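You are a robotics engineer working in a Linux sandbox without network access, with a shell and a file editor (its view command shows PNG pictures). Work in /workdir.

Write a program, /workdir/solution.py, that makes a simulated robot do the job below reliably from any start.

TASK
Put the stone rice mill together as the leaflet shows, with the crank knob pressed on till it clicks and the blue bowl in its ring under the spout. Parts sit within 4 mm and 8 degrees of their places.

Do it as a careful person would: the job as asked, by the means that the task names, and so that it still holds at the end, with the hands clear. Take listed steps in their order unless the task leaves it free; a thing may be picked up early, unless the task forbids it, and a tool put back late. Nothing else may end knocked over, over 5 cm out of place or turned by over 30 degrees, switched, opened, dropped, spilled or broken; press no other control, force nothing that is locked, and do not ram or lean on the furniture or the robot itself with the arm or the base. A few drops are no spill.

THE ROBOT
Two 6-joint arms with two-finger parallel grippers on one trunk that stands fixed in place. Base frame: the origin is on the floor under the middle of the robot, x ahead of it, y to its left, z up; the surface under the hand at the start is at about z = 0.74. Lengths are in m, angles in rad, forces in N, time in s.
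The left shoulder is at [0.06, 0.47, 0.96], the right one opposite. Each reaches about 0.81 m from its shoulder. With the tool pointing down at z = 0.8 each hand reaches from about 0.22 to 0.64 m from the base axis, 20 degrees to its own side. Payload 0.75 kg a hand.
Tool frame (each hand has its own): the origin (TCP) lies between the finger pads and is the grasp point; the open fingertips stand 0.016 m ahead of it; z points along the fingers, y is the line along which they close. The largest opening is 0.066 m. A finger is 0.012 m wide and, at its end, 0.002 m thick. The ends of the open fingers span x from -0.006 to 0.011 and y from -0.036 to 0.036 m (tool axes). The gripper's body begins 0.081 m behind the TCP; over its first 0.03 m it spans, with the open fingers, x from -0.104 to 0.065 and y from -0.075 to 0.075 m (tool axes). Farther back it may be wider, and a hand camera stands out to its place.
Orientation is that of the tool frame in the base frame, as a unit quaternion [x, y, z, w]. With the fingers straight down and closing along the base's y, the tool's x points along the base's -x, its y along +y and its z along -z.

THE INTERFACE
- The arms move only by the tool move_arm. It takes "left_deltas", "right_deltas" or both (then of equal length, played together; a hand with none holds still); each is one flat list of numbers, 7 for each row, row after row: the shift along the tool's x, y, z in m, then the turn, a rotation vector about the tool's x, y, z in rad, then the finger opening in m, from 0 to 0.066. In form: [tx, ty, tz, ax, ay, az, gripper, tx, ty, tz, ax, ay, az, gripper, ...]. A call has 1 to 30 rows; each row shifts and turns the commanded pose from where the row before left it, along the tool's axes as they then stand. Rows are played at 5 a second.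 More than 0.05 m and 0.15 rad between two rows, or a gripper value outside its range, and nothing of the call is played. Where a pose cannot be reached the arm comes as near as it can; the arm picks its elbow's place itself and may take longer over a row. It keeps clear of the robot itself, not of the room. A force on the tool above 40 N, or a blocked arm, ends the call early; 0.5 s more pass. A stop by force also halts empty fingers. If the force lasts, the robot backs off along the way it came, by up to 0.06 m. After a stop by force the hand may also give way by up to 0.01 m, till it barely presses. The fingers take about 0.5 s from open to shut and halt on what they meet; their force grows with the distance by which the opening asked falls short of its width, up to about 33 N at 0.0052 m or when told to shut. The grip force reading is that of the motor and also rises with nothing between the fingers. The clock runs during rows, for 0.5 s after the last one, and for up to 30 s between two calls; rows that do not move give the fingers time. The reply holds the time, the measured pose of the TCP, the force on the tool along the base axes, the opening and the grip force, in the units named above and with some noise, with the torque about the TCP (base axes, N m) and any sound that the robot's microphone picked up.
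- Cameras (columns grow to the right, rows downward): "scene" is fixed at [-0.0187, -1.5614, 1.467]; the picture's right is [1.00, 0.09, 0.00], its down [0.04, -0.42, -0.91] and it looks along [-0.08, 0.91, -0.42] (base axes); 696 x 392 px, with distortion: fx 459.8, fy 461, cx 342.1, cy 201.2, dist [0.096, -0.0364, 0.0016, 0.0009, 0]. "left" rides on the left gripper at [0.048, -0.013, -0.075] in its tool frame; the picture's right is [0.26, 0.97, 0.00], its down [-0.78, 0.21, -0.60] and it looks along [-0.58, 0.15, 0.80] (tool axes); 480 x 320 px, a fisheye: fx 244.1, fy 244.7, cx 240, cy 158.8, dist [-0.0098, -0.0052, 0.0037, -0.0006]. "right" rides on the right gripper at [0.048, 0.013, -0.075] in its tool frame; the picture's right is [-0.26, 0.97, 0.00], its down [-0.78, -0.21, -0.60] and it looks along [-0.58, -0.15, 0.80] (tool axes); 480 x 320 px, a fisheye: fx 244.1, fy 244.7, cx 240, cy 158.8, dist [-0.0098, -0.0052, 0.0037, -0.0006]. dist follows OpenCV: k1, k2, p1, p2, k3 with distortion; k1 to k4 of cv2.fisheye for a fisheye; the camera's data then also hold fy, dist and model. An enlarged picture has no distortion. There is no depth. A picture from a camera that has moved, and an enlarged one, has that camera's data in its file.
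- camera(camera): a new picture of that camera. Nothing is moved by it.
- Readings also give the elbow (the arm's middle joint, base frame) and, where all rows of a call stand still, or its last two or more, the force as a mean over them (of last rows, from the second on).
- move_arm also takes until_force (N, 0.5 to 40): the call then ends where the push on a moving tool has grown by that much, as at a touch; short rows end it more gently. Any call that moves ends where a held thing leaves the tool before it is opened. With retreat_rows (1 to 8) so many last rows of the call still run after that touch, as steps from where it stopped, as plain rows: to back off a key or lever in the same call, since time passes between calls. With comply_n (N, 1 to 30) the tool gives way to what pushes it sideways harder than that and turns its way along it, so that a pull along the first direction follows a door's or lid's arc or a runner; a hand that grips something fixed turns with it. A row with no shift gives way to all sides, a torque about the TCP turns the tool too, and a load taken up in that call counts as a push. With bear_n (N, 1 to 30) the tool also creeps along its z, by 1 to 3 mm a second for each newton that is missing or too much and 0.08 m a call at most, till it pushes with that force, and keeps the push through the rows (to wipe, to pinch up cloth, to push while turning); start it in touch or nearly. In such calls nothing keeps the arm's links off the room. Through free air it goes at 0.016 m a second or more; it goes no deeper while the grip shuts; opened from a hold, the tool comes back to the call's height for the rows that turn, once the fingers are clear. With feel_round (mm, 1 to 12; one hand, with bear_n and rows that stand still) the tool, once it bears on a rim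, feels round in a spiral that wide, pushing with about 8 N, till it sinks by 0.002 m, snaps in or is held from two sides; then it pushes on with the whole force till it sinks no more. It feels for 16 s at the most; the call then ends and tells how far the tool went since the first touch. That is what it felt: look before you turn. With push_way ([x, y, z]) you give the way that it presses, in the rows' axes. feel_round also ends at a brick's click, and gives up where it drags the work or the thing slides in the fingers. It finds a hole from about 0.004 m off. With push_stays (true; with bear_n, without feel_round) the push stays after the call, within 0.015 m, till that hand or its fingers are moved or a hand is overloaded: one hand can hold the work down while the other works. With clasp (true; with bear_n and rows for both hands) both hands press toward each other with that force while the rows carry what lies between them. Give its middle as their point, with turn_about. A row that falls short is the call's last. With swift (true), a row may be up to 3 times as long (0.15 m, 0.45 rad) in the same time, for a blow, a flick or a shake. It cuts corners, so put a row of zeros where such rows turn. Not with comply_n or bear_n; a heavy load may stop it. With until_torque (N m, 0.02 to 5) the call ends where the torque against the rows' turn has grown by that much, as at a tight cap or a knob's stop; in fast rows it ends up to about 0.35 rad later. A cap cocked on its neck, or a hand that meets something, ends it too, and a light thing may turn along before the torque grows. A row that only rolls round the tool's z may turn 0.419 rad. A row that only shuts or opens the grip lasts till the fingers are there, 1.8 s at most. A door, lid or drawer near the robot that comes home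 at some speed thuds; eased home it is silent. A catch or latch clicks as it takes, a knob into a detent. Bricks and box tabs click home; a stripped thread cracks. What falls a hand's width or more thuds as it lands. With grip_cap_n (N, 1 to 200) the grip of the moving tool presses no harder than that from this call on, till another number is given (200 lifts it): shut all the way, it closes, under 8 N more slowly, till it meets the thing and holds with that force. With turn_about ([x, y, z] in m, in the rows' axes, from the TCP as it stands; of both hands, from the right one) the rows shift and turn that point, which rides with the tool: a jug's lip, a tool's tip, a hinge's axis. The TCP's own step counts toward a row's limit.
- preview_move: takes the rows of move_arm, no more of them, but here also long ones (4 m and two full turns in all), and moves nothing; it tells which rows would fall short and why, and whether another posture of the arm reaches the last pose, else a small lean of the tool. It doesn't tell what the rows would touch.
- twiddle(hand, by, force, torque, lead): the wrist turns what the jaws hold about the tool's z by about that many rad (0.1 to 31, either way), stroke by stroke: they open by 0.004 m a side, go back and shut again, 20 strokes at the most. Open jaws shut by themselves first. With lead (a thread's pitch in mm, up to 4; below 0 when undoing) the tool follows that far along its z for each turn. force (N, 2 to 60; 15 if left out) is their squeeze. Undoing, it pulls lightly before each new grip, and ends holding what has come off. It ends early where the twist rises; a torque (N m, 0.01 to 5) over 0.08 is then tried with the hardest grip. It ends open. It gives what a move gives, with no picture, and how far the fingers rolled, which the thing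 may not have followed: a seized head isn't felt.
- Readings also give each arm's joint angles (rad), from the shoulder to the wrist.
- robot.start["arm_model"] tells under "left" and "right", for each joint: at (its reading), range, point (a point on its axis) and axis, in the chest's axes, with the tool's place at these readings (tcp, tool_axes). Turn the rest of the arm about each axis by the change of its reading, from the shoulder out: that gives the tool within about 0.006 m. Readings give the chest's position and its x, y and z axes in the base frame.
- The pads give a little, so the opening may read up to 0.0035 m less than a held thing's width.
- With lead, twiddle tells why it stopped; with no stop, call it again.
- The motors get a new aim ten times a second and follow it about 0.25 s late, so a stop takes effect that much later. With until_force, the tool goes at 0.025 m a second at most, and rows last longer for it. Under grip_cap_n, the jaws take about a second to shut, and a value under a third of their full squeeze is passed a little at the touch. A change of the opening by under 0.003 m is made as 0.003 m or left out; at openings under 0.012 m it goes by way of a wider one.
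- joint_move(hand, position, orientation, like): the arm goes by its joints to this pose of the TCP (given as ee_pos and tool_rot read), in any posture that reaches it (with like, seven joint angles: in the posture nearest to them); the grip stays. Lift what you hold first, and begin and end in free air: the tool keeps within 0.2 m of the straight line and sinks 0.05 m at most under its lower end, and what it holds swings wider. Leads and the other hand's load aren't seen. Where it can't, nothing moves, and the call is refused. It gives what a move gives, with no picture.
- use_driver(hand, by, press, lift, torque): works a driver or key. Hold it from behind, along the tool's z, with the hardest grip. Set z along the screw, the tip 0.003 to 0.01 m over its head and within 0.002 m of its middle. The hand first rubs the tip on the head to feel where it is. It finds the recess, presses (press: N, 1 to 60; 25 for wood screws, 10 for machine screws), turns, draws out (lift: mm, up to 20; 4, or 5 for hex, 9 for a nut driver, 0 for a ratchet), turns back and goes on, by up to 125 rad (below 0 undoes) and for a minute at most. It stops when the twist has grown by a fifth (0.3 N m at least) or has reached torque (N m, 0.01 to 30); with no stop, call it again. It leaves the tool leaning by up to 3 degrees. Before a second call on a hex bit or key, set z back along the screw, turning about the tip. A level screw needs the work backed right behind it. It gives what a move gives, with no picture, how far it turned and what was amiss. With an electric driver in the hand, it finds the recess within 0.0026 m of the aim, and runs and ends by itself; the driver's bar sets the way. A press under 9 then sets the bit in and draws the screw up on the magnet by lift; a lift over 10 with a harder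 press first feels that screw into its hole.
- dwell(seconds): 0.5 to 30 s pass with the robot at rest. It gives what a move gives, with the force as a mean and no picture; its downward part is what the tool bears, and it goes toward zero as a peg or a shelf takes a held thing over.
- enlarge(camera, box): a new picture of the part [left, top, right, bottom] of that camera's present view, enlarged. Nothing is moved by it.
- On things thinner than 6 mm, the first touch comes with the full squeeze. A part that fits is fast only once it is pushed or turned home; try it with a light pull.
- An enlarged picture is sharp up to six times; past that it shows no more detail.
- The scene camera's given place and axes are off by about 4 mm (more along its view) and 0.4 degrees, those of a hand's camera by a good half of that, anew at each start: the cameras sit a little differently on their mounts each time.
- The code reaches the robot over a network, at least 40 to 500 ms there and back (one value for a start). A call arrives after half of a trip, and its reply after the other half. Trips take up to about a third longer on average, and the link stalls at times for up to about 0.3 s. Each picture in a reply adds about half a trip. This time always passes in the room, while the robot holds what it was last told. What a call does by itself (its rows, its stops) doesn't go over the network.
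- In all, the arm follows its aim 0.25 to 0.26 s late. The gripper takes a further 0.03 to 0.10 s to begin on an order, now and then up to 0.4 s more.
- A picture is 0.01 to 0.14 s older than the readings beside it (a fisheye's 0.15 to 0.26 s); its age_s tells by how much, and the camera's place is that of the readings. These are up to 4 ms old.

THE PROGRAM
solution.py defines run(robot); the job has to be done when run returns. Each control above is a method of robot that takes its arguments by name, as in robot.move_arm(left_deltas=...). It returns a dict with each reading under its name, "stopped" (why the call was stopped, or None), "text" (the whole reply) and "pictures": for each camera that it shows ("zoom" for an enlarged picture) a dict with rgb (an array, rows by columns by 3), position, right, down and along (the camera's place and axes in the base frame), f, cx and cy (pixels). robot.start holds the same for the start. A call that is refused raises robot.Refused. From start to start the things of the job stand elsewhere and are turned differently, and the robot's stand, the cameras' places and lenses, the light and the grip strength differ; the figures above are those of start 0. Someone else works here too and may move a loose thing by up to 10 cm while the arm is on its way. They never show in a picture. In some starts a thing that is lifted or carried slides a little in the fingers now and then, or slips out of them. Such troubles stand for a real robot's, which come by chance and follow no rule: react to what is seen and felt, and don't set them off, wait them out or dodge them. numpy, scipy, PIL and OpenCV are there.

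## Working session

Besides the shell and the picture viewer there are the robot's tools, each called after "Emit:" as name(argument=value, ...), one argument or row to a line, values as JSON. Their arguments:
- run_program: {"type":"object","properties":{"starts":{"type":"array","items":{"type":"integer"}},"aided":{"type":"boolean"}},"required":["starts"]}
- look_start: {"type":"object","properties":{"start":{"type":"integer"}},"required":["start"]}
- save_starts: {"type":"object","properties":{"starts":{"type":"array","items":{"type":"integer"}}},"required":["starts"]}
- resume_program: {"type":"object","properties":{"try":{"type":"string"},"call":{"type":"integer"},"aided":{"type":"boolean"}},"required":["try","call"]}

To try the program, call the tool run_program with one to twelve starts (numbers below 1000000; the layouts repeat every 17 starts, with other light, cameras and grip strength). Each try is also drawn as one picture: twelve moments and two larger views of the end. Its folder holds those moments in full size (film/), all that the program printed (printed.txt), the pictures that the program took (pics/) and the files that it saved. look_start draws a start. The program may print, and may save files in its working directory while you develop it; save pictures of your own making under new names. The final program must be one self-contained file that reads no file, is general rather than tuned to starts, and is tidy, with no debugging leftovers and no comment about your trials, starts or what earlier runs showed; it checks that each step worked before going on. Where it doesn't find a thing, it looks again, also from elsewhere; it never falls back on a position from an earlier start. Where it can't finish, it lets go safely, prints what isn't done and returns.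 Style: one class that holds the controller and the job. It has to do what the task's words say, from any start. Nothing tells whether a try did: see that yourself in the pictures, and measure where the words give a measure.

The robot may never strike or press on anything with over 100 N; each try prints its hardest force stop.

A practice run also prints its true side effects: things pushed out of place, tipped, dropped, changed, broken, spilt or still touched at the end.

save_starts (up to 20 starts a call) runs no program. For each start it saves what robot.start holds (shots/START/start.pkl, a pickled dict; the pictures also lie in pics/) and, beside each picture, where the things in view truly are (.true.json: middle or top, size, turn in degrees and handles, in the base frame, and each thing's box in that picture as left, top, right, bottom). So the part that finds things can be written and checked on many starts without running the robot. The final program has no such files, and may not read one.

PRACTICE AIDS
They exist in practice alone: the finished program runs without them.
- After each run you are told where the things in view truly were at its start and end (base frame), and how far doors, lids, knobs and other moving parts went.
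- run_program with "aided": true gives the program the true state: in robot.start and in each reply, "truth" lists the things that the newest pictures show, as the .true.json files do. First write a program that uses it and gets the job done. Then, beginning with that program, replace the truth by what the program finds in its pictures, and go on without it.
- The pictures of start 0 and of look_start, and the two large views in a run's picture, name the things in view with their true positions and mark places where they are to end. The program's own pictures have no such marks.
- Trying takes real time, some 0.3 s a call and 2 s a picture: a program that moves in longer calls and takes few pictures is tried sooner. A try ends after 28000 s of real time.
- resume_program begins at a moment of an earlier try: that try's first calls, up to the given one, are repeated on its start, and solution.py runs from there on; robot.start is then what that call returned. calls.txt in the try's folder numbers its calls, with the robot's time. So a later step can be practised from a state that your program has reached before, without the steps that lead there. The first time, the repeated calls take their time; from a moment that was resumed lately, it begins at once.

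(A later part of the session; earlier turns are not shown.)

```bash
cd /workdir; ls runs/047_start217; grep -n "STOP" runs/047_start217/log.txt | head; wc -l runs/047_start217/log.txt; cat hooks.py; cat exp5.py
```

```text
calls.txt
data.pkl
film
film.png
log.txt
pics
printed.txt
solution.py
state_048.pkl
state_138.pkl
state_181.pkl
state_212.pkl
state_279.pkl
state_341.pkl
156:  STOP stopped in row 6 (left hand): the held thing left the tool; the commanded pose is now the measured one
249:  STOP stopped in row 10 (left hand): the force on the tool passed its limit at 40 N (the readings are from after the stop); the commanded pose is now the measured one
281:  STOP stopped in row 1 (left hand): the force on the tool passed its limit at 40 N (the readings are from after the stop); the commanded pose is now the measured one
285:  STOP stopped in row 4 (left hand): the force on the tool passed its limit at 40 N (the readings are from after the stop); the commanded pose is now the measured one
289:  STOP stopped in row 6 (left hand): the force on the tool passed its limit at 40 N (the readings are from after the stop); the commanded pose is now the measured one
317 runs/047_start217/log.txt


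# ======================= DEV HOOKS =======================
import pickle, time as _time, traceback, os
_log=open('log.txt','w')
def LOG(*a):
    with np.printoptions(precision=2,suppress=True,linewidth=200): _log.write(' '.join(map(str,a))+'\n');_log.flush()
def pack(v):
    d=dict(vars(v));d['image']=cv2.imencode('.jpg',np.clip(v.image-12+.5,0,255).astype(np.uint8),[cv2.IMWRITE_JPEG_QUALITY,97,cv2.IMWRITE_JPEG_SAMPLING_FACTOR,cv2.IMWRITE_JPEG_SAMPLING_FACTOR_444])[1];d['directions']={};d['colours']=None;return d
DEV=Record(views=[],calls=0,steps=[],depth=0,fits=[],m=None)
class Spy:
    def __init__(s,r): s.r=r;s.start=r.start;s.Refused=r.Refused
    def __getattr__(s,n):
        def call(**k):
            DEV.calls+=1
            out=getattr(s.r,n)(**k)
            if out.get('stopped'): LOG('  STOP',out['stopped'])
            for line in out.get('text','').split('\n'):
                if any(w in line.lower() for w in('sound','click','snap','thud','heard','short','cannot','could not')): LOG('  TEXT',line[:200])
            if 'truth' in out: DEV.truth=out['truth']
            return out
        return call
def lite(b): return Record(name=getattr(b,'name','mill'),pose=b.pose,match=getattr(b,'match',0),seen=getattr(b,'seen',0))
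def snapshot(m,tag):
    d={k:v for k,v in vars(m).items() if k not in('robot','lens','readings') and not callable(v)}
    d['parts']={n:{k:getattr(p,k) for k in('pose','score','in_hand','seated')} for n,p in m.parts.items()};d['held']={h:p and p.name for h,p in m.held.items()}
    for k in('table','mill','board','leaflet'): d[k]=d[k].pose
    d['lens']={h:{**{k:l[k] for k in('cx','cy','f')},'rgb':np.zeros((320,480,0))} for h,l in m.lens.items()};d['readings']={k:v for k,v in m.readings.items() if k not in('pictures','truth')}
    pickle.dump(d,open('state_%03d.pkl'%DEV.calls,'wb'));LOG('SNAP',DEV.calls,tag)
def restore(robot,d,calls):
    m=MillAssembler.__new__(MillAssembler);vars(m).update(d);m.robot=robot;DEV.calls=calls
    m.parts={p.name:p for p in leaflet_parts()}
    for n,p in m.parts.items(): vars(p).update(d['parts'][n])
    m.held={h:m.parts.get(n) for h,n in d['held'].items()}
    m.table=Record(shape=[block((150,1000),(-1000,1000),(-40,0))],pose=d['table']);m.mill=Record(shape=MILL,pose=d['mill'],round=False,seated=True);m.board=Record(shape=BOARD_WITH_MARGIN,pose=d['board']);m.leaflet=Record(shape=LEAFLET,pose=d['leaflet'])
    return m
def trace(name,before=None,after=None):
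    f=getattr(MillAssembler,name)
    def g(m,*a,**k):
        if before: before(m,*a,**k)
        t=_time.process_time()
        try: r=f(m,*a,**k)
        except RuntimeError as e:
            if not hasattr(e,'told'): e.told=1;LOG('  RAISE',name,e)
            raise
        DEV.cpu=_time.process_time()-t
        if after: after(m,r,*a,**k)
        return r
    setattr(MillAssembler,name,g)
def pstr(p): return '%s %.2f %s t%.0f y%.0f'%(p.name,p.score,(middle_of(p)*1e3).round(1),np.arccos(np.clip(p.pose[2,2],-1,1))/DEG,heading(p.pose[:3,2 if abs(p.pose[2,2])<.7 else 0])/DEG) if p.pose is not None else p.name+' none'
def tstr(T): return '%.0f%s'%(np.arccos(-T[2,2])/DEG,'^' if T[2,0]>.02 else '')
def a_look(m,v,*a): v.call=DEV.calls;DEV.views.append(pack(v))
def a_step(m,r,h,w,adv=0,*a,**k):
    e=m.miss(h,w)
    DEV.steps.append(dict(call=DEV.calls,hand=h,want=w,tool=m.tool(h),aim=m.aimed(h),t=m.readings['time'],force=m.readings[h+'_ft_force'],held=m.held[h] and m.held[h].name))
    R=spin(Z,-heading(origin(w)-SHOULDER[h]));g=gap(m.tool(h),m.aimed(h))
    LOG('    s%d err'%DEV.calls,(rotate(R,e[3:])*1e3).round(1),(rotate(R,e[:3])/DEG).round(1),'aim',(rotate(R,g[3:])*1e3).round(1),'F',rotate(R,np.array(m.readings[h+'_ft_force'])).round(0))
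_fit=fit
def fit(loose,views,*a,**k):
    _fit(loose,views,*a,**k);DEV.fit=([lite(b) for b,_ in loose],[v.call for v in views if hasattr(v,'call')])
def b_load(m,h,*a): DEV.ih=m.held[h].in_hand
def a_load(m,r,h,views,*tg):
    p=m.held[h];DEV.fits.append(([lite(b) for b in(p,*r)],[v.call for v in views]));g=gap(DEV.ih,p.in_hand)
    LOG('  load#%d c%d %s %.2f slid'%(len(DEV.fits)-1,DEV.calls,p.name,p.match),(g[3:]*1e3).round(1),(g[:3]/DEG).round(1),'tilt %.1f'%(np.arccos(min(1,p.pose[2,2]))/DEG),*[x for t in r for x in('| tgt %.2f/%d'%(t.match,t.seen),((apply(t.pose,p.mouth)-apply(t.source.pose,p.mouth))*1e3).round(1),'rel',((origin(p.pose)-apply(t.pose,p.mouth))*1e3).round(1))],'cpu %.1f'%DEV.cpu)
def a_refresh(m,r,h,p): DEV.fits.append(([lite(p)],[DEV.views[-1]['call']]));LOG('  refresh#%d'%(len(DEV.fits)-1),pstr(p),'cpu %.1f'%DEV.cpu)
_identify=identify
def identify(part,view,*a):
    t=_time.process_time();b=_identify(part,view,*a)
    if b.score>0: DEV.fits.append(([lite(b)],[view.call]));LOG('    identify#%d'%(len(DEV.fits)-1),pstr(b),'cpu %.1f'%(_time.process_time()-t))
    return b
trace('look',None,a_look);trace('steer',None,a_step);trace('sight_load',b_load,a_load);trace('refresh',None,a_refresh)
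trace('calibrate',None,lambda m,r:LOG('calibrated',DEV.calls,origin(m.mill.pose)*1e3,heading(m.mill.pose[:3,0])/DEG,'cpu %.0f'%DEV.cpu))
trace('find_board',None,lambda m,r:LOG('board',DEV.calls,origin(m.board.pose)*1e3,heading(m.board.pose[:3,0])/DEG,'cpu %.0f'%DEV.cpu))
trace('scan',lambda m,h,t,s,**k:LOG('  scan',DEV.calls,h,t));trace('survey',lambda m:DEV.__setattr__('sc',[p for p in m.parts.values() if p.score<1]),lambda m,r:DEV.sc and LOG('surveyed',DEV.calls,'cpu %.0f'%DEV.cpu,*['\n   '+pstr(p) for p in DEV.sc]))
trace('review',lambda m:snapshot(m,''));trace('seek',lambda m,p:LOG('  SEEK',p.name,middle_of(p)));trace('plan',None,lambda m,r,p:LOG('PLAN',p.name,r.take.hand,'cost %.1f'%r.cost,tstr(r.take.tool),'drag' if r.place.dragged else 'seat' if r.place.seat else origin(r.place.poses[0]),'t=%.0f cpu %.1f'%(m.readings['time'],DEV.cpu)))
trace('set_fingers',None,lambda m,r,h,o:LOG('  fingers',DEV.calls,'%.1f -> %.1f  %.0fN'%(o*1e3,m.width(h)*1e3,m.readings[h+'_finger_force'])))
trace('press',lambda m,*a:LOG('    press'),lambda m,r,*a:LOG('  pressed c%d to %.1f'%(DEV.calls,r*1e3)));trace('wiggle',lambda m,h,r:LOG('  wiggle %.1f'%(r*1e3)))
trace('approach',None,lambda m,r,h,g,*a,**k:LOG('  approached c%d'%DEV.calls,(m.miss(h,g)[3:]*1e3).round(1)))
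trace('insert',lambda m,h,o,l:DEV.__setattr__('hand',h) or LOG(' insert',DEV.calls,tstr(o.tool),joints(h,o.tool)));trace('set_down',lambda m,h,o:LOG(' set_down',DEV.calls,tstr(o.tool)))
trace('watch',None,lambda m,r,h,t,*a:LOG('  watch',len(r),'%.2f'%norm(origin(m.camera_on(other(h),m.tool(other(h))))-t)))
for n in('travel','check_grip','sight_seat','pick'): trace(n)
def dump(): pickle.dump(dict(views=DEV.views,steps=DEV.steps,fits=DEV.fits),open('data.pkl','wb'))

def fake_survey(m):
    T={};exec(open('/workdir/truth_dev.py').read(),T);tr={t['name']:t for t in T['TRUTH'][int(os.getcwd().split('start')[-1].split('/')[0])%17]}
    N={'peg':'pivot peg','bush':'bronze bush','stone':'top stone','pin':'crank pin','grip':'crank grip','knob':'crank knob','hopper':'rice hopper','bowl':'small blue bowl'}
    t=tr['mill base'];G=m.mill.pose@inverse(shift([*t['centre'][:2],0.752])@spin(Z,t['yaw']*DEG)@shift([-0.0575,0,0]))
    b=tr['mill board'];board=Record(shape=BOARD,pose=shift([*b['centre'][:2],.752])@spin(Z,b['yaw']*DEG));m.board.pose=m.leaflet.pose=G@board.pose
    for n,p in m.parts.items():
        t=tr[N[n]];tilt=t['tilt'] if t['tilt']>5 else 0;rest=min(p.rests,key=lambda r:abs(np.arccos(r[2,2])/DEG-tilt))
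        c=np.array(t['centre']);c[2]=.752 if supported(c*[1,1,0]+.752*Z,[board]) else .74
        if n=='hopper' and tilt: t=dict(t,yaw=-90)
        p.pose=G@shift(c)@spin(Z,(t['yaw']-90*(tilt>0))*DEG)@rest@shift([-0.0175*(n=='stone'),0,0]);p.score=1.0

trace('travel',None,lambda m,r,h,g:m.held[h] and LOG('  carried c%d'%DEV.calls,(gap(m.tool(h),g)[3:]*1e3).round(1),joints(h,m.tool(h))))
trace('push_bar',lambda m,a:LOG(' push_bar c%d %.1f'%(DEV.calls,a/DEG)),lambda m,r,a:LOG('  pushed'))
def a_stone(m,r,h,x): DEV.fits.append(DEV.fit);LOG('  stone#%d c%d left %.1f match %.2f'%(len(DEV.fits)-1,DEV.calls,r/DEG,DEV.fit[0][0].match))
trace('sight_stone',None,a_stone)

def a_play(m,r,h,poses,*a):
    if m.load[h]<0: LOG('  bear c%d %.0f N z %.1f'%(DEV.calls,m.load[h],m.tool(h)[2,3]*1e3),(origin(m.tool(h))[:2]*1e3).round(1),np.array(m.readings[h+'_ft_force']),m.clicked)
trace('play',None,a_play)
trace('rise',lambda m,h,z:DEV.__setattr__('z0',m.tool(h)[2,3]),lambda m,r,h,z:LOG('    rose %.0f of %.0f'%((m.tool(h)[2,3]-DEV.z0)*1e3,z*1e3)))

class Abort(Exception): pass
DEV.troubles=0
def print(*a):
    LOG('PRINT',*a);DEV.troubles+=1 if a[0].startswith('Trying') else 3 if a[0].startswith('Trouble') else 0
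    if DEV.troubles>MAXTROUBLE: raise Abort()
MAXTROUBLE=8
def a_confirm(m,r,p,h): DEV.fits.append(DEV.fit);b,par=DEV.fit[0];LOG('  confirm#%d %s %.2f/%d %.2f'%(len(DEV.fits)-1,p.name,b.match,b.seen,par.match),((origin(b.pose)-origin(m.seat_pose(p,par)))*1e3).round(1),p.seated)
trace('confirm',None,a_confirm)
_settle=settle
def settle(body,views,others,reach):
    _settle(body,views,others,reach)
    if reach==8*MM: DEV.fits.append(DEV.fit);LOG('    review#%d'%(len(DEV.fits)-1),pstr(body))

_bp=best_poke
def best_poke(*a):
    h,t=_bp(*a);LOG('  poke',h,(apply(t,[.002,0,FINGER_TIP])*1e3).round(),t[:3,2].round(2));return h,t

FAKE=0
def run(robot):
    if os.path.exists('/workdir/resume.txt'):
        path,calls=open('/workdir/resume.txt').read().split();d=pickle.load(open('/workdir/runs/%s/state_%03d.pkl'%(path,int(calls)),'rb'))
        m=restore(Spy(robot),d,int(calls));m.readings=dict(robot.start);m.calibrate=m.find_board=lambda:0
        if m.parts['pin'].seated: ts=m.turn_stone;m.turn_stone=lambda t:t>1.5*DEG and ts(t)
    else:
        m=MillAssembler(Spy(robot))
        if FAKE: m.find_board=lambda:fake_survey(m)
    try: m.run()
    except Exception: LOG(traceback.format_exc()[-700:])
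    dump();snapshot(m,'end')
```

```bash
cd /workdir; sed -n 215,317p runs/047_start217/log.txt | cut -c1-220
```

```text
    s266 err [ -1.2   0.7 -10.8] [-0.1  0.1 -0. ] aim [ 1.3 -3.3  4.8] F [3. 0. 4.]
    s267 err [-1.2  0.7 -7.6] [-0.1  0.1 -0.1] aim [ 1.4 -3.2  6. ] F [3. 1. 4.]
    s268 err [-0.1  0.6 -3.7] [-0.1 -0.  -0.1] aim [ 2.4 -3.3  7.9] F [ 5. -0.  4.]
    s269 err [ 0.6  0.5 -1.4] [-0.1 -0.  -0.1] aim [ 3.1 -3.4  8.2] F [6. 0. 4.]
    s270 err [ 0.7  0.6 -0.2] [-0.2 -0.2 -0.1] aim [ 3.2 -3.3  7.3] F [-5.  0.  3.]
    s271 err [-0.5  0.4 -0.2] [-0.1  0.2 -0.1] aim [ 2.2 -3.5  5.4] F [3. 1. 6.]
    s272 err [-0.9  0.4 -0.1] [-0.2  0.3 -0.1] aim [ 1.8 -3.5  3.4] F [3. 0. 6.]
  pressed c272 to 0.1
  load#37 c275 bush 0.86 slid [ 0.5 -0.5 -1. ] [-0.   0.5  0. ] tilt 0.3 | tgt 0.81/65 [ 0.3 -0.3 -0.1] rel [ -0.1   0.2 -22.1] cpu 0.2
  fingers 276 49.7 -> 49.2  0N
    rose 24 of 24
  confirm#38 bush 0.87/224 0.82 [-0.2  0.1 -0.1] True
SNAP 279 
  fingers 282 66.0 -> 66.0  0N
    review#39 stone 0.95 [512.3 338.7 771.4] t1 y-76
    review#40 pin 0.77 [ 478.5 -293.8  798.2] t0 y0
    review#41 knob 1.09 [337.2 379.9 762.6] t0 y0
    review#42 hopper 0.69 [ 713.  -302.1  772.3] t0 y0
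    review#43 bowl 0.94 [334.8  48.2 772.6] t0 y0
PLAN stone left cost 3.4 25 seat t=374 cpu 3.9
  refresh#44 stone 1.00 [512.8 339.  770.4] t0 y-76 cpu 0.5
    s293 err [  0.6   0.2 -32.1] [ 0.1 -0.5 -0.1] aim [ 3.  -1.4  4.7] F [-2.  0.  3.]
    s294 err [ -1.3   0.4 -26.9] [0.1 0.1 0.1] aim [ 1.5 -1.1  1. ] F [ 0. -0.  4.]
    s295 err [ -0.6   0.  -17.4] [-0.1  0.   0. ] aim [ 1.3 -1.2  1.5] F [ 3. -0.  4.]
    s296 err [  0.9  -0.  -10.8] [-0.   0.1 -0. ] aim [ 2.3 -1.2  1.9] F [ 4. -0.  4.]
    s297 err [ 1.8 -0.2 -6.4] [-0.  -0.3  0.1] aim [ 3.9 -1.4  3.4] F [-5.  1.  2.]
    s298 err [ 1.8 -0.2 -3.7] [-0.1 -0.5  0.1] aim [ 5.2 -1.5  4.6] F [-9.  1.  3.]
    s299 err [ 0.9 -0.1 -2.6] [ 0.  -0.2  0.1] aim [ 5.5 -1.6  4.3] F [-10.   1.   2.]
    s300 err [-0.9  0.4 -1.3] [0.1 0.3 0.1] aim [ 4.4 -1.2  4. ] F [-8.  1.  3.]
    s301 err [-1.4 -0.1  0.1] [0.1 0.6 0.1] aim [ 3.2 -1.4  4. ] F [-3.  0.  3.]
  approached c301 [-1.4  0.3  0.1]
  fingers 302 0.0 -> 25.8  33N
    rose 10 of 0
 insert 303 25 [-0.64  0.82  0.81 -0.18  1.11  0.45]
  STOP stopped in row 10 (left hand): the force on the tool passed its limit at 40 N (the readings are from after the stop); the commanded pose is now the measured one
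  RAISE play the left arm was stopped: stopped in row 10 (left hand): the force on the tool passed its limit at 40 N (the readings are from after the stop); the commanded pose is now the measured one
  load#45 c306 stone 0.78 slid [ 0.   0.2 -0.8] [-0.2 -0.3  0.1] tilt 1.5 cpu 0.1
PRINT Trying again: the left arm was stopped: stopped in row 10 (left hand): the force on the tool passed its limit at 40 N (the readings are from after the stop); the commanded pose is now the measured one.
    rose 27 of 8
 insert 307 25 [-0.64  0.82  0.81 -0.18  1.11  0.45]
  carried c310 [ -8.6  -2.7 -27.1] [-0.64  0.81  0.6  -0.14  1.28  0.41]
  watch 2 0.25
  load#46 c314 stone 0.75 slid [-0.1 -0.3 -0.3] [ 0.3 -0.1 -0.1] tilt 3.5 | tgt 0.86/335 [-0.6 -0.3 -0. ] rel [11.7  2.1 52.6] cpu 0.4
    s315 err [ -4.3  -3.  -35. ] [-0.8  2.2 -0.2] aim [ -4.4  -4.2 -27. ] F [11.  1. -8.]
    s316 err [  0.1   1.  -25. ] [-0.2  1.  -0. ] aim [ -3.7  -2.5 -25.8] F [14.  0. -6.]
    s317 err [  0.9   0.9 -18.7] [-0.1  0.8 -0.1] aim [ -3.3  -1.8 -28.5] F [10. -0. -6.]
    s318 err [ -0.8  -0.8 -16.2] [-0.2  1.1 -0.1] aim [ -4.4  -2.8 -32.8] F [ -4.  -1. -10.]
    s319 err [ -0.1  -1.3 -11.8] [-0.1  0.9 -0.5] aim [ -4.5  -3.8 -34. ] F [ 3.  0. -5.]
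    s320 err [ 0.   0.6 -9.8] [ 0.3  0.6 -0.5] aim [ -4.6  -3.2 -35.3] F [-10.  -1. -11.]
  RAISE approach the left hand met something on its way
  load#47 c321 stone 0.76 slid [0.3 0.3 0.3] [-0.2  0.2  0.1] tilt 0.6 cpu 0.1
PRINT Trying again: the left hand met something on its way.
    rose 44 of 0
 insert 322 25 [-0.64  0.82  0.81 -0.18  1.11  0.45]
  watch 2 0.24
  load#48 c326 stone 0.76 slid [-0.3 -0.6 -0.5] [ 0.5 -0.5 -0.2] tilt 0.9 | tgt 0.87/320 [ 0.3 -0.8  0.3] rel [-5.6  1.2 68.2] cpu 0.4
    s327 err [  2.4  -0.2 -48.4] [ 0.4  0.7 -0.5] aim [ -1.1  -2.9 -33. ] F [ -9.   0. -10.]
    s328 err [ -0.4  -1.3 -41.3] [ 0.2  1.  -0.7] aim [ -2.5  -4.3 -35. ] F [-11.  -0. -10.]
    s329 err [ -0.9  -0.9 -32.4] [-0.   0.5 -0.1] aim [ -4.   -4.7 -35.1] F [-4. -1. -8.]
  RAISE approach the left hand met something on its way
  load#49 c330 stone 0.77 slid [0.2 0.6 0.6] [-0.5  0.4  0.3] tilt 0.9 cpu 0.1
PRINT Trying again: the left hand met something on its way.
    rose 16 of 0
 insert 331 25 [-0.64  0.82  0.81 -0.18  1.11  0.45]
  watch 2 0.24
  load#50 c335 stone 0.75 slid [ 0.3 -0.6 -0.7] [ 0.6 -0.5 -0.2] tilt 2.3 | tgt 0.86/300 [ 0.8 -1.   0.2] rel [-11.9   7.1  63.2] cpu 0.8
  STOP stopped in row 1 (left hand): the force on the tool passed its limit at 40 N (the readings are from after the stop); the commanded pose is now the measured one
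  RAISE play the left arm was stopped: stopped in row 1 (left hand): the force on the tool passed its limit at 40 N (the readings are from after the stop); the commanded pose is now the measured one
  load#51 c337 stone 0.78 slid [-0.3  0.6  0.7] [-0.5  0.6  0.2] tilt 3.8 cpu 0.1
PRINT Trying again: the left arm was stopped: stopped in row 1 (left hand): the force on the tool passed its limit at 40 N (the readings are from after the stop); the commanded pose is now the measured one.
  STOP stopped in row 4 (left hand): the force on the tool passed its limit at 40 N (the readings are from after the stop); the commanded pose is now the measured one
  RAISE play the left arm was stopped: stopped in row 4 (left hand): the force on the tool passed its limit at 40 N (the readings are from after the stop); the commanded pose is now the measured one
  load#52 c339 stone 0.78 slid [-0.  0. -0.] [ 0.  -0.1 -0. ] tilt 3.0 cpu 0.1
PRINT Trying again: the left arm was stopped: stopped in row 4 (left hand): the force on the tool passed its limit at 40 N (the readings are from after the stop); the commanded pose is now the measured one.
  STOP stopped in row 6 (left hand): the force on the tool passed its limit at 40 N (the readings are from after the stop); the commanded pose is now the measured one
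  RAISE play the left arm was stopped: stopped in row 6 (left hand): the force on the tool passed its limit at 40 N (the readings are from after the stop); the commanded pose is now the measured one
  load#53 c341 stone 0.77 slid [0.1 0.  0. ] [0.  0.1 0. ] tilt 4.7 cpu 0.1
PRINT Trying again: the left arm was stopped: stopped in row 6 (left hand): the force on the tool passed its limit at 40 N (the readings are from after the stop); the commanded pose is now the measured one.

  File "solution.py", line 2029, in run
    try: m.run()
         ~~~~~^^
  File "solution.py", line 1891, in run
    while steps and self.persist(steps[0][1]):
                    ~~~~~~~~~~~~^^^^^^^^^^^^^
  File "solution.py", line 1870, in persist
    step()
    ~~~~^^
  File "solution.py", line 1840, in assemble
    step()
    ~~~~^^
  File "solution.py", line 1833, in carry
    self.deliver(leg)
    ~~~~~~~~~~~~^^^^^
  File "solution.py", line 1821, in deliver
    print(f'Trying again: {trouble}.')
    ~~~~~^^^^^^^^^^^^^^^^^^^^^^^^^^^^^
  File "solution.py", line 2007, in print
    if DEV.troubles>MAXTROUBLE: raise Abort()
                                ^^^^^^^^^^^^^
<run_path>.Abort

SNAP 341 end
```

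```bash
cd /workdir; cat src/f_job.py
```

```text
# ----------------------------------------------------------------- the job

SURE, PLAUSIBLE, FAINT = 0.42, 0.2, 0.12  # scores of a part that has been sighted
SAG = 5 * MM  # how far a hand hangs below its aim
BENT_ELBOW = 0.68  # with a straighter elbow the joints' friction reads as a large force on the tool
SHOULDER_DRAG = 0.06  # how much more a rising shoulder trails its aim, in rad for each metre of reach


class MillAssembler:
    """Controls both arms and does the job. A step that does not work out raises RuntimeError."""

    def __init__(self, robot):
        self.robot = robot
        self.readings = dict(robot.start)
        self.lens = {hand: robot.start['pictures'][hand] for hand in HANDS}
        self.mount, self.bias = {}, dict.fromkeys(HANDS, 0.0)
        for hand in HANDS:  # the cameras' places are the reference; the tools' readings lie a little off it
            read, camera = self.read_pose(hand), self.told_pose(self.lens[hand])
            self.mount[hand] = shift(MOUNT[hand]) @ turn(rotation_vector(inverse(read) @ camera))
            self.bias[hand] = apply(read, MOUNT[hand]) - origin(camera)
        self.aim = {hand: self.read_pose(hand) for hand in HANDS}
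        self.opening = dict.fromkeys(HANDS, WIDE_OPEN)
        self.load = dict.fromkeys(HANDS, 0.0)  # upward force that each hand is to bring up
        self.lead = dict.fromkeys(HANDS, 0.0)  # how far the joints' aims lie ahead for that
        self.errors = {hand: np.zeros(12) for hand in HANDS}  # six of the joints, six of the camera's mount
        self.white = {hand: np.ones(3) for hand in HANDS}
        self.table = Record(shape=[block((150, 1000), (-1000, 1000), (-40, 0))], pose=shift(0.74 * Z))
        self.mill = Record(shape=MILL, pose=None, round=False, seated=True)
        self.board = Record(shape=BOARD_WITH_MARGIN, pose=None)
        self.leaflet = Record(shape=LEAFLET, pose=None)
        self.parts = {part.name: part for part in leaflet_parts()}
        self.held = {hand: None for hand in HANDS}
        self.clicked = False

    # ---- readings

    def read_pose(self, hand):
        rotation = Rotation.from_quat(self.readings[hand + '_tool_rot']).as_rotvec()
        return shift(np.array(self.readings[hand + '_ee_pos']) - self.bias[hand]) @ turn(rotation)

    @staticmethod
    def told_pose(picture):
        axes = Rotation.from_matrix(np.c_[picture['right'], picture['down'], picture['along']])
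        return shift(picture['position']) @ turn(axes.as_rotvec())

    def corrected(self, hand, T):
        """The true tool pose for one as read."""
        return forward(hand, joints(hand, T) + self.errors[hand][:6])

    def tool(self, hand):
        return self.corrected(hand, self.read_pose(hand))

    def camera_on(self, hand, tool):
        return tool @ self.mount[hand] @ twist(self.errors[hand][6:], np.zeros(3))

    def width(self, hand):
        return self.readings[hand + '_gripper_width']

    # ---- moving

    def play(self, hand, poses, boost=0.0):
        """Sends the hand through the true poses, one row each; the boost raises the shoulder's aim."""
        q = joints(hand, np.array(poses))
        leads = self.load[hand] * jacobian(hand, q)[..., 5] / STIFFNESS
        leads[:, 1] -= boost
        aims, self.lead[hand] = forward(hand, q + leads - self.errors[hand][:6]), leads[-1]
        for first in range(0, len(aims), 30):
            rows = []
            for aim in aims[first:first + 30]:
                step = inverse(self.aim[hand]) @ aim
                motion = np.r_[origin(step), rotation_vector(step)]
                motion = (motion / max(1, norm(motion[:3]) / 0.049, norm(motion[3:]) / 0.148)).round(6)
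                self.aim[hand] = self.aim[hand] @ shift(motion[:3]) @ turn(motion[3:])
                rows += [*motion.tolist(), self.opening[hand]]
            self.readings.update(self.robot.move_arm(**{hand + '_deltas': rows}))
            self.clicked |= bool(re.search(r'heard.*(click|snap)', self.readings['text'], re.IGNORECASE))
            if self.readings['stopped']:
                self.aim[hand], self.lead[hand] = self.read_pose(hand), 0.0
                raise RuntimeError(f"the {hand} arm was stopped: {self.readings['stopped']}")
            if norm(origin(self.aim[hand]) - origin(self.read_pose(hand))) > 0.12:
                self.pin_aim(hand, shift(2 * SAG * Z) @ self.read_pose(hand))
                raise RuntimeError(f'the {hand} arm fell short of its way')

    def pin_aim(self, hand, aim):
        """Gives the robot the hand's aim outright, so that it is again the one that is reckoned with here."""
        try:
            self.readings.update(self.robot.joint_move(
                hand=hand, position=origin(aim).tolist(), like=self.readings[hand + '_joint angles'],
                orientation=Rotation.from_matrix(aim[:3, :3]).as_quat().tolist()))
            self.aim[hand], self.lead[hand] = aim, 0.0
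        except self.robot.Refused:
            pass

    def aimed(self, hand):
        return forward(hand, joints(hand, self.aim[hand]) + self.errors[hand][:6] - self.lead[hand])

    def follow(self, hand, path, speed):
        """Goes along a dense path at up to speed metres a row, easing in and out."""
        path = np.concatenate([[self.aimed(hand)], path])
        steps = inverse(path[:-1]) @ path[1:]
        effort = np.maximum(norm(origin(steps)) / speed, norm(rotation_vector(steps)) / min(4 * speed, 0.12))
        marks = np.r_[0, np.cumsum(effort + 1e-9)]
        count = int(marks[-1] + 1.5) + 1
        pace = np.minimum(np.minimum(np.arange(1, count + 1), np.arange(count, 0, -1)) / 2.5, 1)
        places = np.interp(np.cumsum(pace) / pace.sum() * marks[-1], marks, np.arange(len(path)))
        index = np.minimum(places.astype(int), len(steps) - 1)
        shares = (places - index)[:, None]
        poses = path[index] @ shift(shares * origin(steps[index])) @ turn(shares * rotation_vector(steps[index]))
        q = joints(hand, np.r_[path[:1], poses])
        rising = (np.diff(q[:, 1]) < 0) * (not self.load[hand])
        boost = rising * SHOULDER_DRAG * norm((origin(arm_frames(hand, q[1:])[1]) - SHOULDER[hand])[:, :2])
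        self.play(hand, [*poses, path[-1]], (np.r_[0, boost] + np.r_[boost, boost[-1]]) / 2)

    def things(self, *without):
        """Everything on the table whose place is known."""
        bodies = [self.table, Record(shape=STAND, pose=np.eye(4)), self.mill, self.board, self.leaflet, *self.parts.values()]
        skipped = [*without, *self.held.values()]
        return [body for body in bodies if body.pose is not None and not any(body is s for s in skipped)]

    def obstacles(self, hand):
        return self.things() + arm_bodies(other(hand), self.tool(other(hand)), self.width(other(hand)))

    def try_travel(self, hand, goal):
        """Takes the hand to the pose along a clear way; tells whether there was one."""
        part, opening = self.held[hand], max(self.width(hand), self.opening[hand])
        path = route(hand, self.tool(hand), goal, opening, self.obstacles(hand), part)
        if path is not None:
            self.follow(hand, shift(SAG * Z) @ path, 0.04 if not part else 0.008 if part.weight else 0.03)
        return path is not None

    def travel(self, hand, goal):
        if not self.try_travel(hand, goal):
            raise RuntimeError(f'the {hand} arm has no clear way')

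    def foot(self, hand):
        """The point that the hand is steered by, in the tool's frame: the held part's foot, or the tool's origin."""
        return origin(self.held[hand].in_hand) if self.held[hand] else np.zeros(3)

    def miss(self, hand, goal):
        """The motion about the foot that is left until the tool is at the goal."""
        return gap(self.tool(hand) @ shift(self.foot(hand)), goal @ shift(self.foot(hand)))

    def steer(self, hand, goal, advance, gain=0.7, way=-Z):
        """One small step along the way that also makes up for the error across it; gives the distance left.

        Near the goal the wrist takes over the corrections from the shoulder, whose friction swallows small ones.
        """
        part, error = self.held[hand], self.miss(hand, goal)
        left = error[3:] @ way
        error[3:] -= left * way
        rates = jacobian(hand, joints(hand, self.tool(hand)), self.foot(hand)).T
        ahead = np.linalg.solve(rates, np.r_[0, 0, 0, advance * way])
        bearable = np.array([0.5 * DEG, 0.5 * DEG, (5 if part and part.round else 1) * DEG, 0.1 * MM, 0.1 * MM, 0.1 * MM])
        easy = np.array([0.03, 0.004 + max(left, 0), 0.03, 0.05, 0.05, 0.05]) if way[2] else np.ones(6)
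        least = [-1, -ahead[1] if part and part.weight else -1, -1, -1, -1, -1]
        step = lsq_linear(np.r_[rates / bearable[:, None], np.diag(1 / easy)], np.r_[gain * error / bearable, np.zeros(6)],
                          (least, 1), 'bvls').x
        self.play(hand, [forward(hand, joints(hand, self.aimed(hand)) + ahead + step)])
        return self.miss(hand, goal)[3:] @ way

    def lag(self, hand):
        return origin(self.aimed(hand)) - origin(self.tool(hand)) - SAG * Z

    def approach(self, hand, goal, way=-Z):
        """Comes to the pose in ever shorter steps, which keeps the joints sliding and the hand on its line."""
        left = self.miss(hand, goal)[3:] @ way
        while left > 0.7 * MM:
            left = self.steer(hand, goal, np.clip((left - 5 * MM) / 2, 1.5 * MM, 9 * MM), way=way)
            if self.lag(hand) @ way > (40 if self.load[hand] else 13) * MM:
                raise RuntimeError(f'the {hand} hand met something on its way')

    def press(self, hand, goal, push, gain=0.0):
        """Goes on down until the tool has fallen behind its aim by the push; gives its height over the goal."""
        left, behind = -self.miss(hand, goal)[5], 0.0
        while behind < push and left > -6 * MM:
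            step, pulling = np.clip(left / 6, 2 * MM, 4 * MM), self.lag(hand)[2] > 2 * SAG
            before, left = left, self.steer(hand, goal, step, gain)
            behind = 0.0 if pulling else max(0.0, behind + 0.8 * step - (before - left))
        return left

    def wiggle(self, hand, radius):
        """Circles the aim sideways, which frees a part that sticks; a stretched arm does it from the wrist."""
        aim, angles = self.aimed(hand), np.arange(1, 17) * np.pi / 3
        radii = radius * np.minimum(np.minimum(np.arange(1, 17), np.arange(15, -1, -1)) / 4, 1)
        offsets, wrist = np.c_[radii * np.cos(angles), radii * np.sin(angles), 0 * radii], apply(aim, -HAND_LENGTH * Z)
        swings = twist(np.c_[np.cross(Z, offsets) / (apply(aim, self.foot(hand)) - wrist)[2], 0 * offsets], wrist)
        self.play(hand, (swings if joints(hand, aim)[2] < BENT_ELBOW + 0.15 else shift(offsets)) @ aim)

    def bear_down(self, hand, slip):
        """Presses down, harder and harder, until a click is heard or the hand slips down that far.

        The hand is kept from drifting sideways, which would cock the part.
        """
        aim, start = self.aimed(hand), origin(self.tool(hand))
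        try:
            for force in np.minimum(np.arange(2, 24), 18):
                drift = origin(self.tool(hand)) - start
                if self.clicked or drift[2] < -slip:
                    break
                aim, self.load[hand] = shift(drift * [-1, -1, 0]) @ aim, -force
                self.play(hand, [aim])
        except RuntimeError as trouble:
            print(f'While pressing: {trouble}.')
            aim = self.aimed(hand)
        self.load[hand] = 0.0
        self.play(hand, [shift((origin(self.tool(hand)) - origin(aim)) * [1, 1, 0]) @ aim] * 2)

    def rise(self, hand, height):
        """Goes up by at least the height, or as far as the mill leaves room over the held part."""
        start, part = self.aimed(hand), self.held[hand]
        if part:
            points = apply(self.tool(hand) @ part.in_hand, part.skin)
            top = points[points[:, 2] > points[:, 2].max() - 5 * MM]
            height = min(height, hit(self.mill, top, Z + 0 * top).min() - 4 * SAG)
        top = self.tool(hand)[2, 3] + height
        if part and part.weight:
            path = straight(start, raised(hand, start, top + 3 * SAG))
            return self.follow(hand, hoisted(hand, np.r_[[start], path]), 0.006)
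        self.follow(hand, straight(start, raised(hand, start, top + 2 * SAG)), 0.012)
        start, short = self.aimed(hand), top - self.tool(hand)[2, 3]
        if short > SAG:
            self.follow(hand, straight(start, raised(hand, start, start[2, 3] + short)), 0.012)

    def set_fingers(self, hand, opening):
        self.opening[hand] = opening
        self.play(hand, [self.aimed(hand)])

    def park(self, hand):
        """Draws the arm back to its own side."""
        side = np.sign(SHOULDER[hand][1])
        goal = shift([0.31, 0.42 * side, 1.08]) @ spin(Z, -0.2 * side) @ spin(Y, np.pi)
        if norm(origin(self.tool(hand)) - origin(goal)) > 0.03:
            self.travel(hand, goal)
            self.pin_aim(hand, self.aim[hand])
        self.clear_view(hand)

    def clear_view(self, hand):
        """Opens empty fingers, which are otherwise in the camera's way."""
        if self.opening[hand] < WIDE_OPEN and not self.held[hand]:
            self.set_fingers(hand, WIDE_OPEN)

    # ---- looking

    def look(self, hand, point, size):
        """An enlarged picture around the point, about size metres across there."""
        lens = self.lens[hand]
        local = apply(inverse(self.camera_on(hand, self.tool(hand))), point)
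        middle = np.array([lens['cx'], lens['cy']]) + lens['f'] * angle_between(local, Z) * unit(local[:2])
        half = np.clip(lens['f'] * np.arctan(size / 2 / norm(local)), 36, 155)
        middle = np.clip(middle, half, np.array(lens['rgb'].shape[1::-1]) - half)
        box = np.r_[middle - half, middle + half].round().astype(int).tolist()
        picture = self.robot.enlarge(camera=hand, box=box)['pictures']['zoom']
        read = self.told_pose(picture) @ inverse(self.mount[hand])
        tool = self.corrected(hand, read)
        fingers = Record(shape=finger(1, self.width(hand)) + finger(-1, self.width(hand)), pose=tool)
        return Record(hand=hand, read=read, tool=tool, pose=self.camera_on(hand, tool), directions={}, colours=None,
                      focal=np.array([picture['f'], picture.get('fy', picture['f'])]),
                      centre=np.array([picture['cx'], picture['cy']]), white=self.white[hand],
                      image=cv2.GaussianBlur(picture['rgb'].astype(np.float32) + 12, (0, 0), 0.7),
                      blockers=[fingers, *arm_bodies(other(hand), self.tool(other(hand)), self.width(other(hand)))])

    def go_to_see(self, hand, target, options):
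        """Moves to the first viewpoint that is within reach and clear; tells whether there was one."""
        poses = viewpoints(hand, target, np.array(options, float) * [1, DEG, DEG, DEG])
        poses = poses[(strain(hand, poses) < 2) & (joints(hand, poses)[:, 2] > BENT_ELBOW)]
< truncated lines 268-598 >
    def sight_seat(self, hand, cameras, target, pose):
        """Looks at the held part and its target, the parent as last seen; gives the tool pose that seats the part."""
        part = self.held[hand]
        around = apply(target.pose, part.mouth) + grid([-1, 1], [-1, 1], [0]) * (0.045 if part.parent == 'mill' else 0.02)
        self.play(hand, [self.aimed(hand)] * 2)  # lets the arm come to rest
        self.check_grip(hand)
        views = [self.load_view(hand, camera, around) for camera in cameras]
        seen, = self.sight_load(hand, views, target)
        uncovered = part.pose[2, 3] > around[0, 2]
        if uncovered and seen.seen > 40 and seen.match < 0.72:  # it may stand farther off than a fit reaches
            moved, aside = changed(target), span(10 * MM, 1 * MM)
            search(moved, views, shift(grid(aside, aside, span(3 * MM, 1.5 * MM))), [part, *self.things(target.source)])
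            seen = max(seen, *self.sight_load(hand, views, moved), key=lambda body: body.match)
        if part.match < 0.3 or seen.seen > 15 and seen.match < 0.35:
            raise RuntimeError(f'the {part.name} and its seat could not be lined up')
        target.pose = seen.pose
        return self.aligned(hand, shift(origin(self.seat_pose(part, target)) - origin(pose)) @ pose)

    def lower_in(self, hand, goal):
        """Lowers the held part into its seat by feel, and frees it where it sticks."""
        part = self.held[hand]
        self.approach(hand, shift((part.depth - 0.5 * MM) * Z) @ goal)
        left, tries = self.press(hand, goal, 3 * MM, 0.6 * part.has_play), 0
        while left > 2 * MM and tries < 3:
            before, entered = left, left < part.depth - 3 * MM
            self.wiggle(hand, (2 + tries) * MM)
            left = self.press(hand, goal, (4 + tries if entered else 1.5) * MM, 0.6 * part.has_play)
            tries = 0 if left < before - 2 * MM else tries + 1

    def centre(self, hand, seated_tool):
        """Slides a part that has play in its seat to the middle of it."""
        for _ in range(4):
            goal = seated_tool()
            if norm(self.miss(hand, goal)[3:5]) < 1 * MM:
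                return
            for _ in range(10):
                if norm(self.miss(hand, goal)[3:5]) > 0.5 * MM:
                    self.steer(hand, goal, 0.0, 0.5)

    def insert(self, hand, hold, lift):
        """Lines the held part up over its seat, lowers it in and lets go."""
        part = self.held[hand]
        parent = self.parent(part)
        above, lean = shift(lift * Z) @ hold.pose @ inverse(part.in_hand), (1.2 if parent.round else 0.3) * DEG
        aside = min(rotate(parent.pose, part.lead_ins), key=lambda aside: strain(hand, shift(aside) @ above) + 20 * norm(aside)
                    + cramp(clearance(hand, shift(aside - 0.02 * Z) @ above, self.width(hand), self.things())))
        miss = self.miss(hand, above)
        if norm(miss[:3]) < 10 * DEG and norm(miss[3:5]) < 15 * MM:
            aside = 0 * aside
        else:
            self.travel(hand, shift(aside + SAG * Z) @ above)
        cameras = self.watch(hand, origin(hold.pose) + part.depth * Z)
        target = changed(parent, source=parent, slack=slack([lean, lean, 1 * DEG], 1 * MM))
        seated_tool = partial(self.sight_seat, hand, cameras, target, hold.pose)
        goal = shift((part.depth + 14 * MM) * Z) @ seated_tool()
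        self.approach(hand, shift(aside) @ goal)
        if aside.any():
            self.approach(hand, goal, -unit(aside))
        self.lower_in(hand, seated_tool())
        if part.has_play:
            self.centre(hand, seated_tool)
        miss = self.miss(hand, seated_tool())
        if -miss[5] > max(0.45 * part.depth, 2.5 * MM) or norm(miss[3:5]) > 5 * MM:
            raise RuntimeError(f'the {part.name} did not go in')
        if part.name == 'knob':
            self.clicked, pose = False, self.tool(hand) @ part.in_hand
            self.bear_down(hand, 3 * MM)
            part.in_hand = inverse(self.tool(hand)) @ pose  # the fingers may have slid down it
        self.release(hand, hold.opening)
        if parent.round:
            parent.pose = target.pose
        self.confirm(part, cameras)
        if not part.seated:
            raise RuntimeError(f'the {part.name} did not stay in its seat')

    def confirm(self, part, cameras):
        """Looks for the part at its seat. It counts as lost if it is not there, and as seated if it is home."""
        parent, others = changed(self.parent(part)), self.things(part, self.parent(part))
        home = self.seat_pose(part, parent)
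        home = home @ spin(Z, heading(rotate(inverse(home), part.pose[:3, 0])))
        body = changed(part, pose=home)
        views = [self.look(camera, apply(parent.pose, part.mouth), 3 * part.radius + 0.06) for camera in cameras]
        aside = span(6 * MM, 1 * MM)
        search(body, views, shift(grid(aside, aside, np.arange(-3 * MM, part.depth + 3 * MM, 1 * MM))), [parent, *others])
        fit([(body, slack(1 * DEG, 1 * MM)), (parent, slack(0.5 * DEG, 1 * MM))], views, others)
        off = origin(body.pose) - origin(self.seat_pose(part, parent))
        part.score = float(body.match > 0.45)
        part.seated = body.match > 0.45 and off[2] < 3.5 * MM and norm(off[:2]) < (2.5 if part.has_play else 8) * MM
        part.pose = body.pose if part.score else home

    def press_knob(self):
        """Presses the knob with shut fingertips, unless it has clicked already."""
        knob = self.parts['knob']
        self.assemble(knob)
        if self.clicked:
            return
        for hand in HANDS:
            self.park(hand)
        hand, touch = best_poke(top_pokes(21 * MM * Z), 0.0, shift(np.outer([0.02, 0], Z)) @ knob.pose, self.things())
        self.opening[hand] = 0.0
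        self.travel(hand, shift(0.04 * Z) @ knob.pose @ touch)
        body = changed(knob)
        views = [self.look(camera, middle_of(knob), 0.11) for camera in self.watch(hand, middle_of(knob))]
        for _ in range(2):
            fit([(body, slack(0, 2 * MM))], views, self.things(knob))
        if body.match < 0.45:
            knob.seated, knob.score = False, 0.0
            raise RuntimeError('the knob is no longer on the pin')
        self.approach(hand, shift(3 * MM * Z) @ body.pose @ touch)
        self.press(hand, body.pose @ touch, 3 * MM)
        self.bear_down(hand, 8 * MM)
        self.rise(hand, 0.03)
        if not self.clicked:
            raise RuntimeError('the knob did not click')

    # ---- turning the stone

    def sight_stone(self, hand, reach):
        """Measures how the stone is turned on its pivot, with all that it carries; gives the turn that is left."""
        stone = self.parts['stone']
        view = self.look(hand, apply(stone.pose, [0.02, 0, 0.05]), 0.22)
        others, nudges = self.things(stone), twist(np.outer(span(7 * DEG, 1 * DEG), np.r_[Z, 0, 0, 0]), origin(stone.pose))
        body = max((changed(stone, pose=stone.pose @ spin(Z, yaw)) for yaw in span(reach, 12 * DEG)),
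                   key=lambda body: search(body, [view], nudges, others, 3.0))
        fit([(body, slack([0, 0, 2 * DEG], 1 * MM))], [view], others)
        if body.match < 0.3:
            raise RuntimeError('the stone is not where it should be')
        self.note_turn(heading(rotate(inverse(stone.pose), body.pose[:3, 0])))
        return heading(rotate(inverse(stone.pose), -self.mill.pose[:3, 0]))

    def note_turn(self, angle):
        motion = twist(np.r_[angle * Z, 0, 0, 0], origin(self.parts['stone'].pose))
        for part in self.parts.values():
            if part.seated and part.name not in ('peg', 'bush', 'bowl'):
                part.pose = motion @ part.pose

    def push_bar(self, angle):
        """Turns the stone by about the angle with shut fingers at its bar, while the other hand watches."""
        stone, sign = self.parts['stone'], np.sign(angle)
        start, done, aim = stone.pose, -sign * 12 * DEG, angle - sign * 3 * DEG
        hand, touch = best_poke(*bar_pokes(sign), start @ spin(Z, [done, angle / 2, angle]), self.things())
        self.park(other(hand))
        self.opening[hand] = 0.0
        self.travel(hand, shift(0.04 * Z) @ start @ spin(Z, done) @ touch)
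        watched = len(self.watch(hand, apply(start, 0.05 * Z), (50, 35))) > 1
        self.approach(hand, start @ spin(Z, done) @ touch)
        for _ in range(12):
            while sign * (aim - done) > 0.3 * DEG:
                pose = start @ spin(Z, done)
                way = sign * unit(np.cross(Z, origin(pose @ touch) - origin(pose)))
                if self.lag(hand) @ way > 0.09:
                    break
                step = np.clip(abs(aim - done) / 2, 0.7 * DEG, 6 * DEG) * norm(origin(touch)[:2])
                height = np.clip(self.miss(hand, pose @ touch)[5], -7 * MM, 3 * MM)  # friction holds the fingers
                self.steer(hand, shift(-height * Z) @ pose @ touch, step, way=way)
                done = wrap(heading(apply(inverse(start), origin(self.tool(hand)))) - heading(origin(touch)))
                if sign * done > 0:
                    self.note_turn(done - heading(rotate(inverse(start), stone.pose[:3, 0])))
            if watched:
                self.sight_stone(other(hand), 12 * DEG)
            left = sign * (angle - heading(rotate(inverse(start), stone.pose[:3, 0])))
            if not watched or left < 0.6 * DEG or sign * (aim - done) > 0.3 * DEG:
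                break
            aim = done + sign * min(left if left < 2 * DEG else 0.7 * left, 12 * DEG)
        back = shift(SAG * Z) @ twist(np.r_[-sign * 8 * DEG * Z, 0, 0, 0], origin(start)) @ self.tool(hand)
        self.follow(hand, straight(self.aimed(hand), back), 0.004)
        self.rise(hand, 0.05)

    def turn_stone(self, tolerance):
        """Turns the stone until its bar points away from the spout."""
        hand = min(HANDS, key=lambda hand: norm(SHOULDER[hand] - origin(self.mill.pose)))
        for _ in range(9):
            self.visit(hand, apply(self.parts['stone'].pose, 0.04 * Z))
            left = self.sight_stone(hand, np.pi)
            if abs(left) < tolerance:
                return
            self.push_bar(np.clip(left, -50 * DEG, 50 * DEG))
        raise RuntimeError('the stone could not be turned to its place')

    # ---- the whole job

    def still_holds(self, hand):
        """Whether the part is still in the fingers, by their opening and by sight."""
        part = self.held[hand]
        if self.width(hand) < part.grasps.width - 6 * MM:
            return False
        view = self.load_view(hand, hand, np.zeros((0, 3)))
        self.sight_load(hand, [view])
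        return part.grasps.width > 6 * MM or rate(part, view, self.things()) > PLAUSIBLE

    def deliver(self, leg):
        """Takes the held part to the leg's end, trying again for as long as it stays in the fingers."""
        hand, part = leg.take.hand, self.held[leg.take.hand]
        self.load[hand], clear = part.weight, 0.0 if part.weight else 0.03
        for number in range(7 if part.weight else 4):
            try:
                short = leg.leave.pose[2, 3] + leg.place.lift - (self.tool(hand) @ part.in_hand)[2, 3] - SAG
                self.rise(hand, np.clip(short, 0, part.depth + clear) if number else clear)
                self.check_grip(hand)
                return self.insert(hand, leg.leave, leg.place.lift) if leg.place.seat else self.set_down(hand, leg.leave)
            except RuntimeError as trouble:
                if not self.held[hand] or not self.still_holds(hand):
                    raise
                print(f'Trying again: {trouble}.')
        if not part.weight:
            self.put_aside(hand)
        raise RuntimeError(f'the {part.name} could not be brought to its place')

    def carry(self, part):
        """Takes the part one leg farther on its way, unless it turns out to have been moved."""
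        leg = self.plan(part)
        if self.pick(part, leg.take):
            if leg.place.dragged:
                self.drag(leg.take.hand, leg.leave)
            else:
                self.deliver(leg)

    def assemble(self, part):
        """Brings the part to its seat, leg by leg."""
        for _ in range(7):
            for step in (self.review, partial(self.carry, part)):
                if not part.seated:
                    step()
        if not part.seated:
            raise RuntimeError(f'the {part.name} does not get to its seat')

    def let_go(self, hand):
        """Lowers what the hand holds onto whatever is below, opens the fingers and lifts the hand clear."""
        part = self.held[hand]
        if part and self.still_holds(hand):
            points = apply(self.tool(hand) @ part.in_hand, part.skin)
            drop = min(hit(body, points, -Z + 0 * points).min() for body in self.things())
            self.press(hand, shift(-min(drop, 0.3) * Z) @ self.tool(hand), 3 * MM)
        if part:
            self.release(hand, min(part.grasps.width + 0.02, WIDE_OPEN))
            part.score = 0.0
        elif clearance(hand, self.tool(hand), self.width(hand), self.things()) < 0.02:
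            self.load[hand] = 0.0
            self.rise(hand, 0.05)

    def clear_hands(self):
        """Leaves both hands empty and out of the way, as far as that can be done."""
        for step, hand in product((self.let_go, self.let_go, self.park, self.park), HANDS):
            try:
                step(hand)
            except (RuntimeError, self.robot.Refused) as trouble:
                print(f'While clearing the hands: {trouble}.')

    def persist(self, step):
        """Does the step; after a trouble it clears the hands and tries again. Tells whether it worked."""
        for _ in range(5):
            try:
                step()
                return True
            except (RuntimeError, self.robot.Refused) as trouble:
                print(f'Trouble: {trouble}.')
                self.clear_hands()
        return False

    def steps(self):
        """The job's steps in their order, each with what it achieves."""
        yield 'calibrating on the mill base', self.calibrate
        yield 'finding the board', self.find_board
        for part in self.parts.values():
            yield f'fitting the {part.name}', partial(self.assemble, part)
            if part.name == 'stone':
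                yield 'turning the stone to its place', partial(self.turn_stone, 1.3 * DEG)
            if part.name == 'knob':
                yield 'pressing the knob till it clicks', self.press_knob
                yield 'checking the turn of the stone', partial(self.turn_stone, 2 * DEG)

    def run(self):
        steps = list(self.steps())
        while steps and self.persist(steps[0][1]):
            steps.pop(0)
        self.clear_hands()
        print(f"Not done: {', '.join(name for name, _ in steps)}." if steps else 'The mill is put together.')


def run(robot):
    MillAssembler(robot).run()
```

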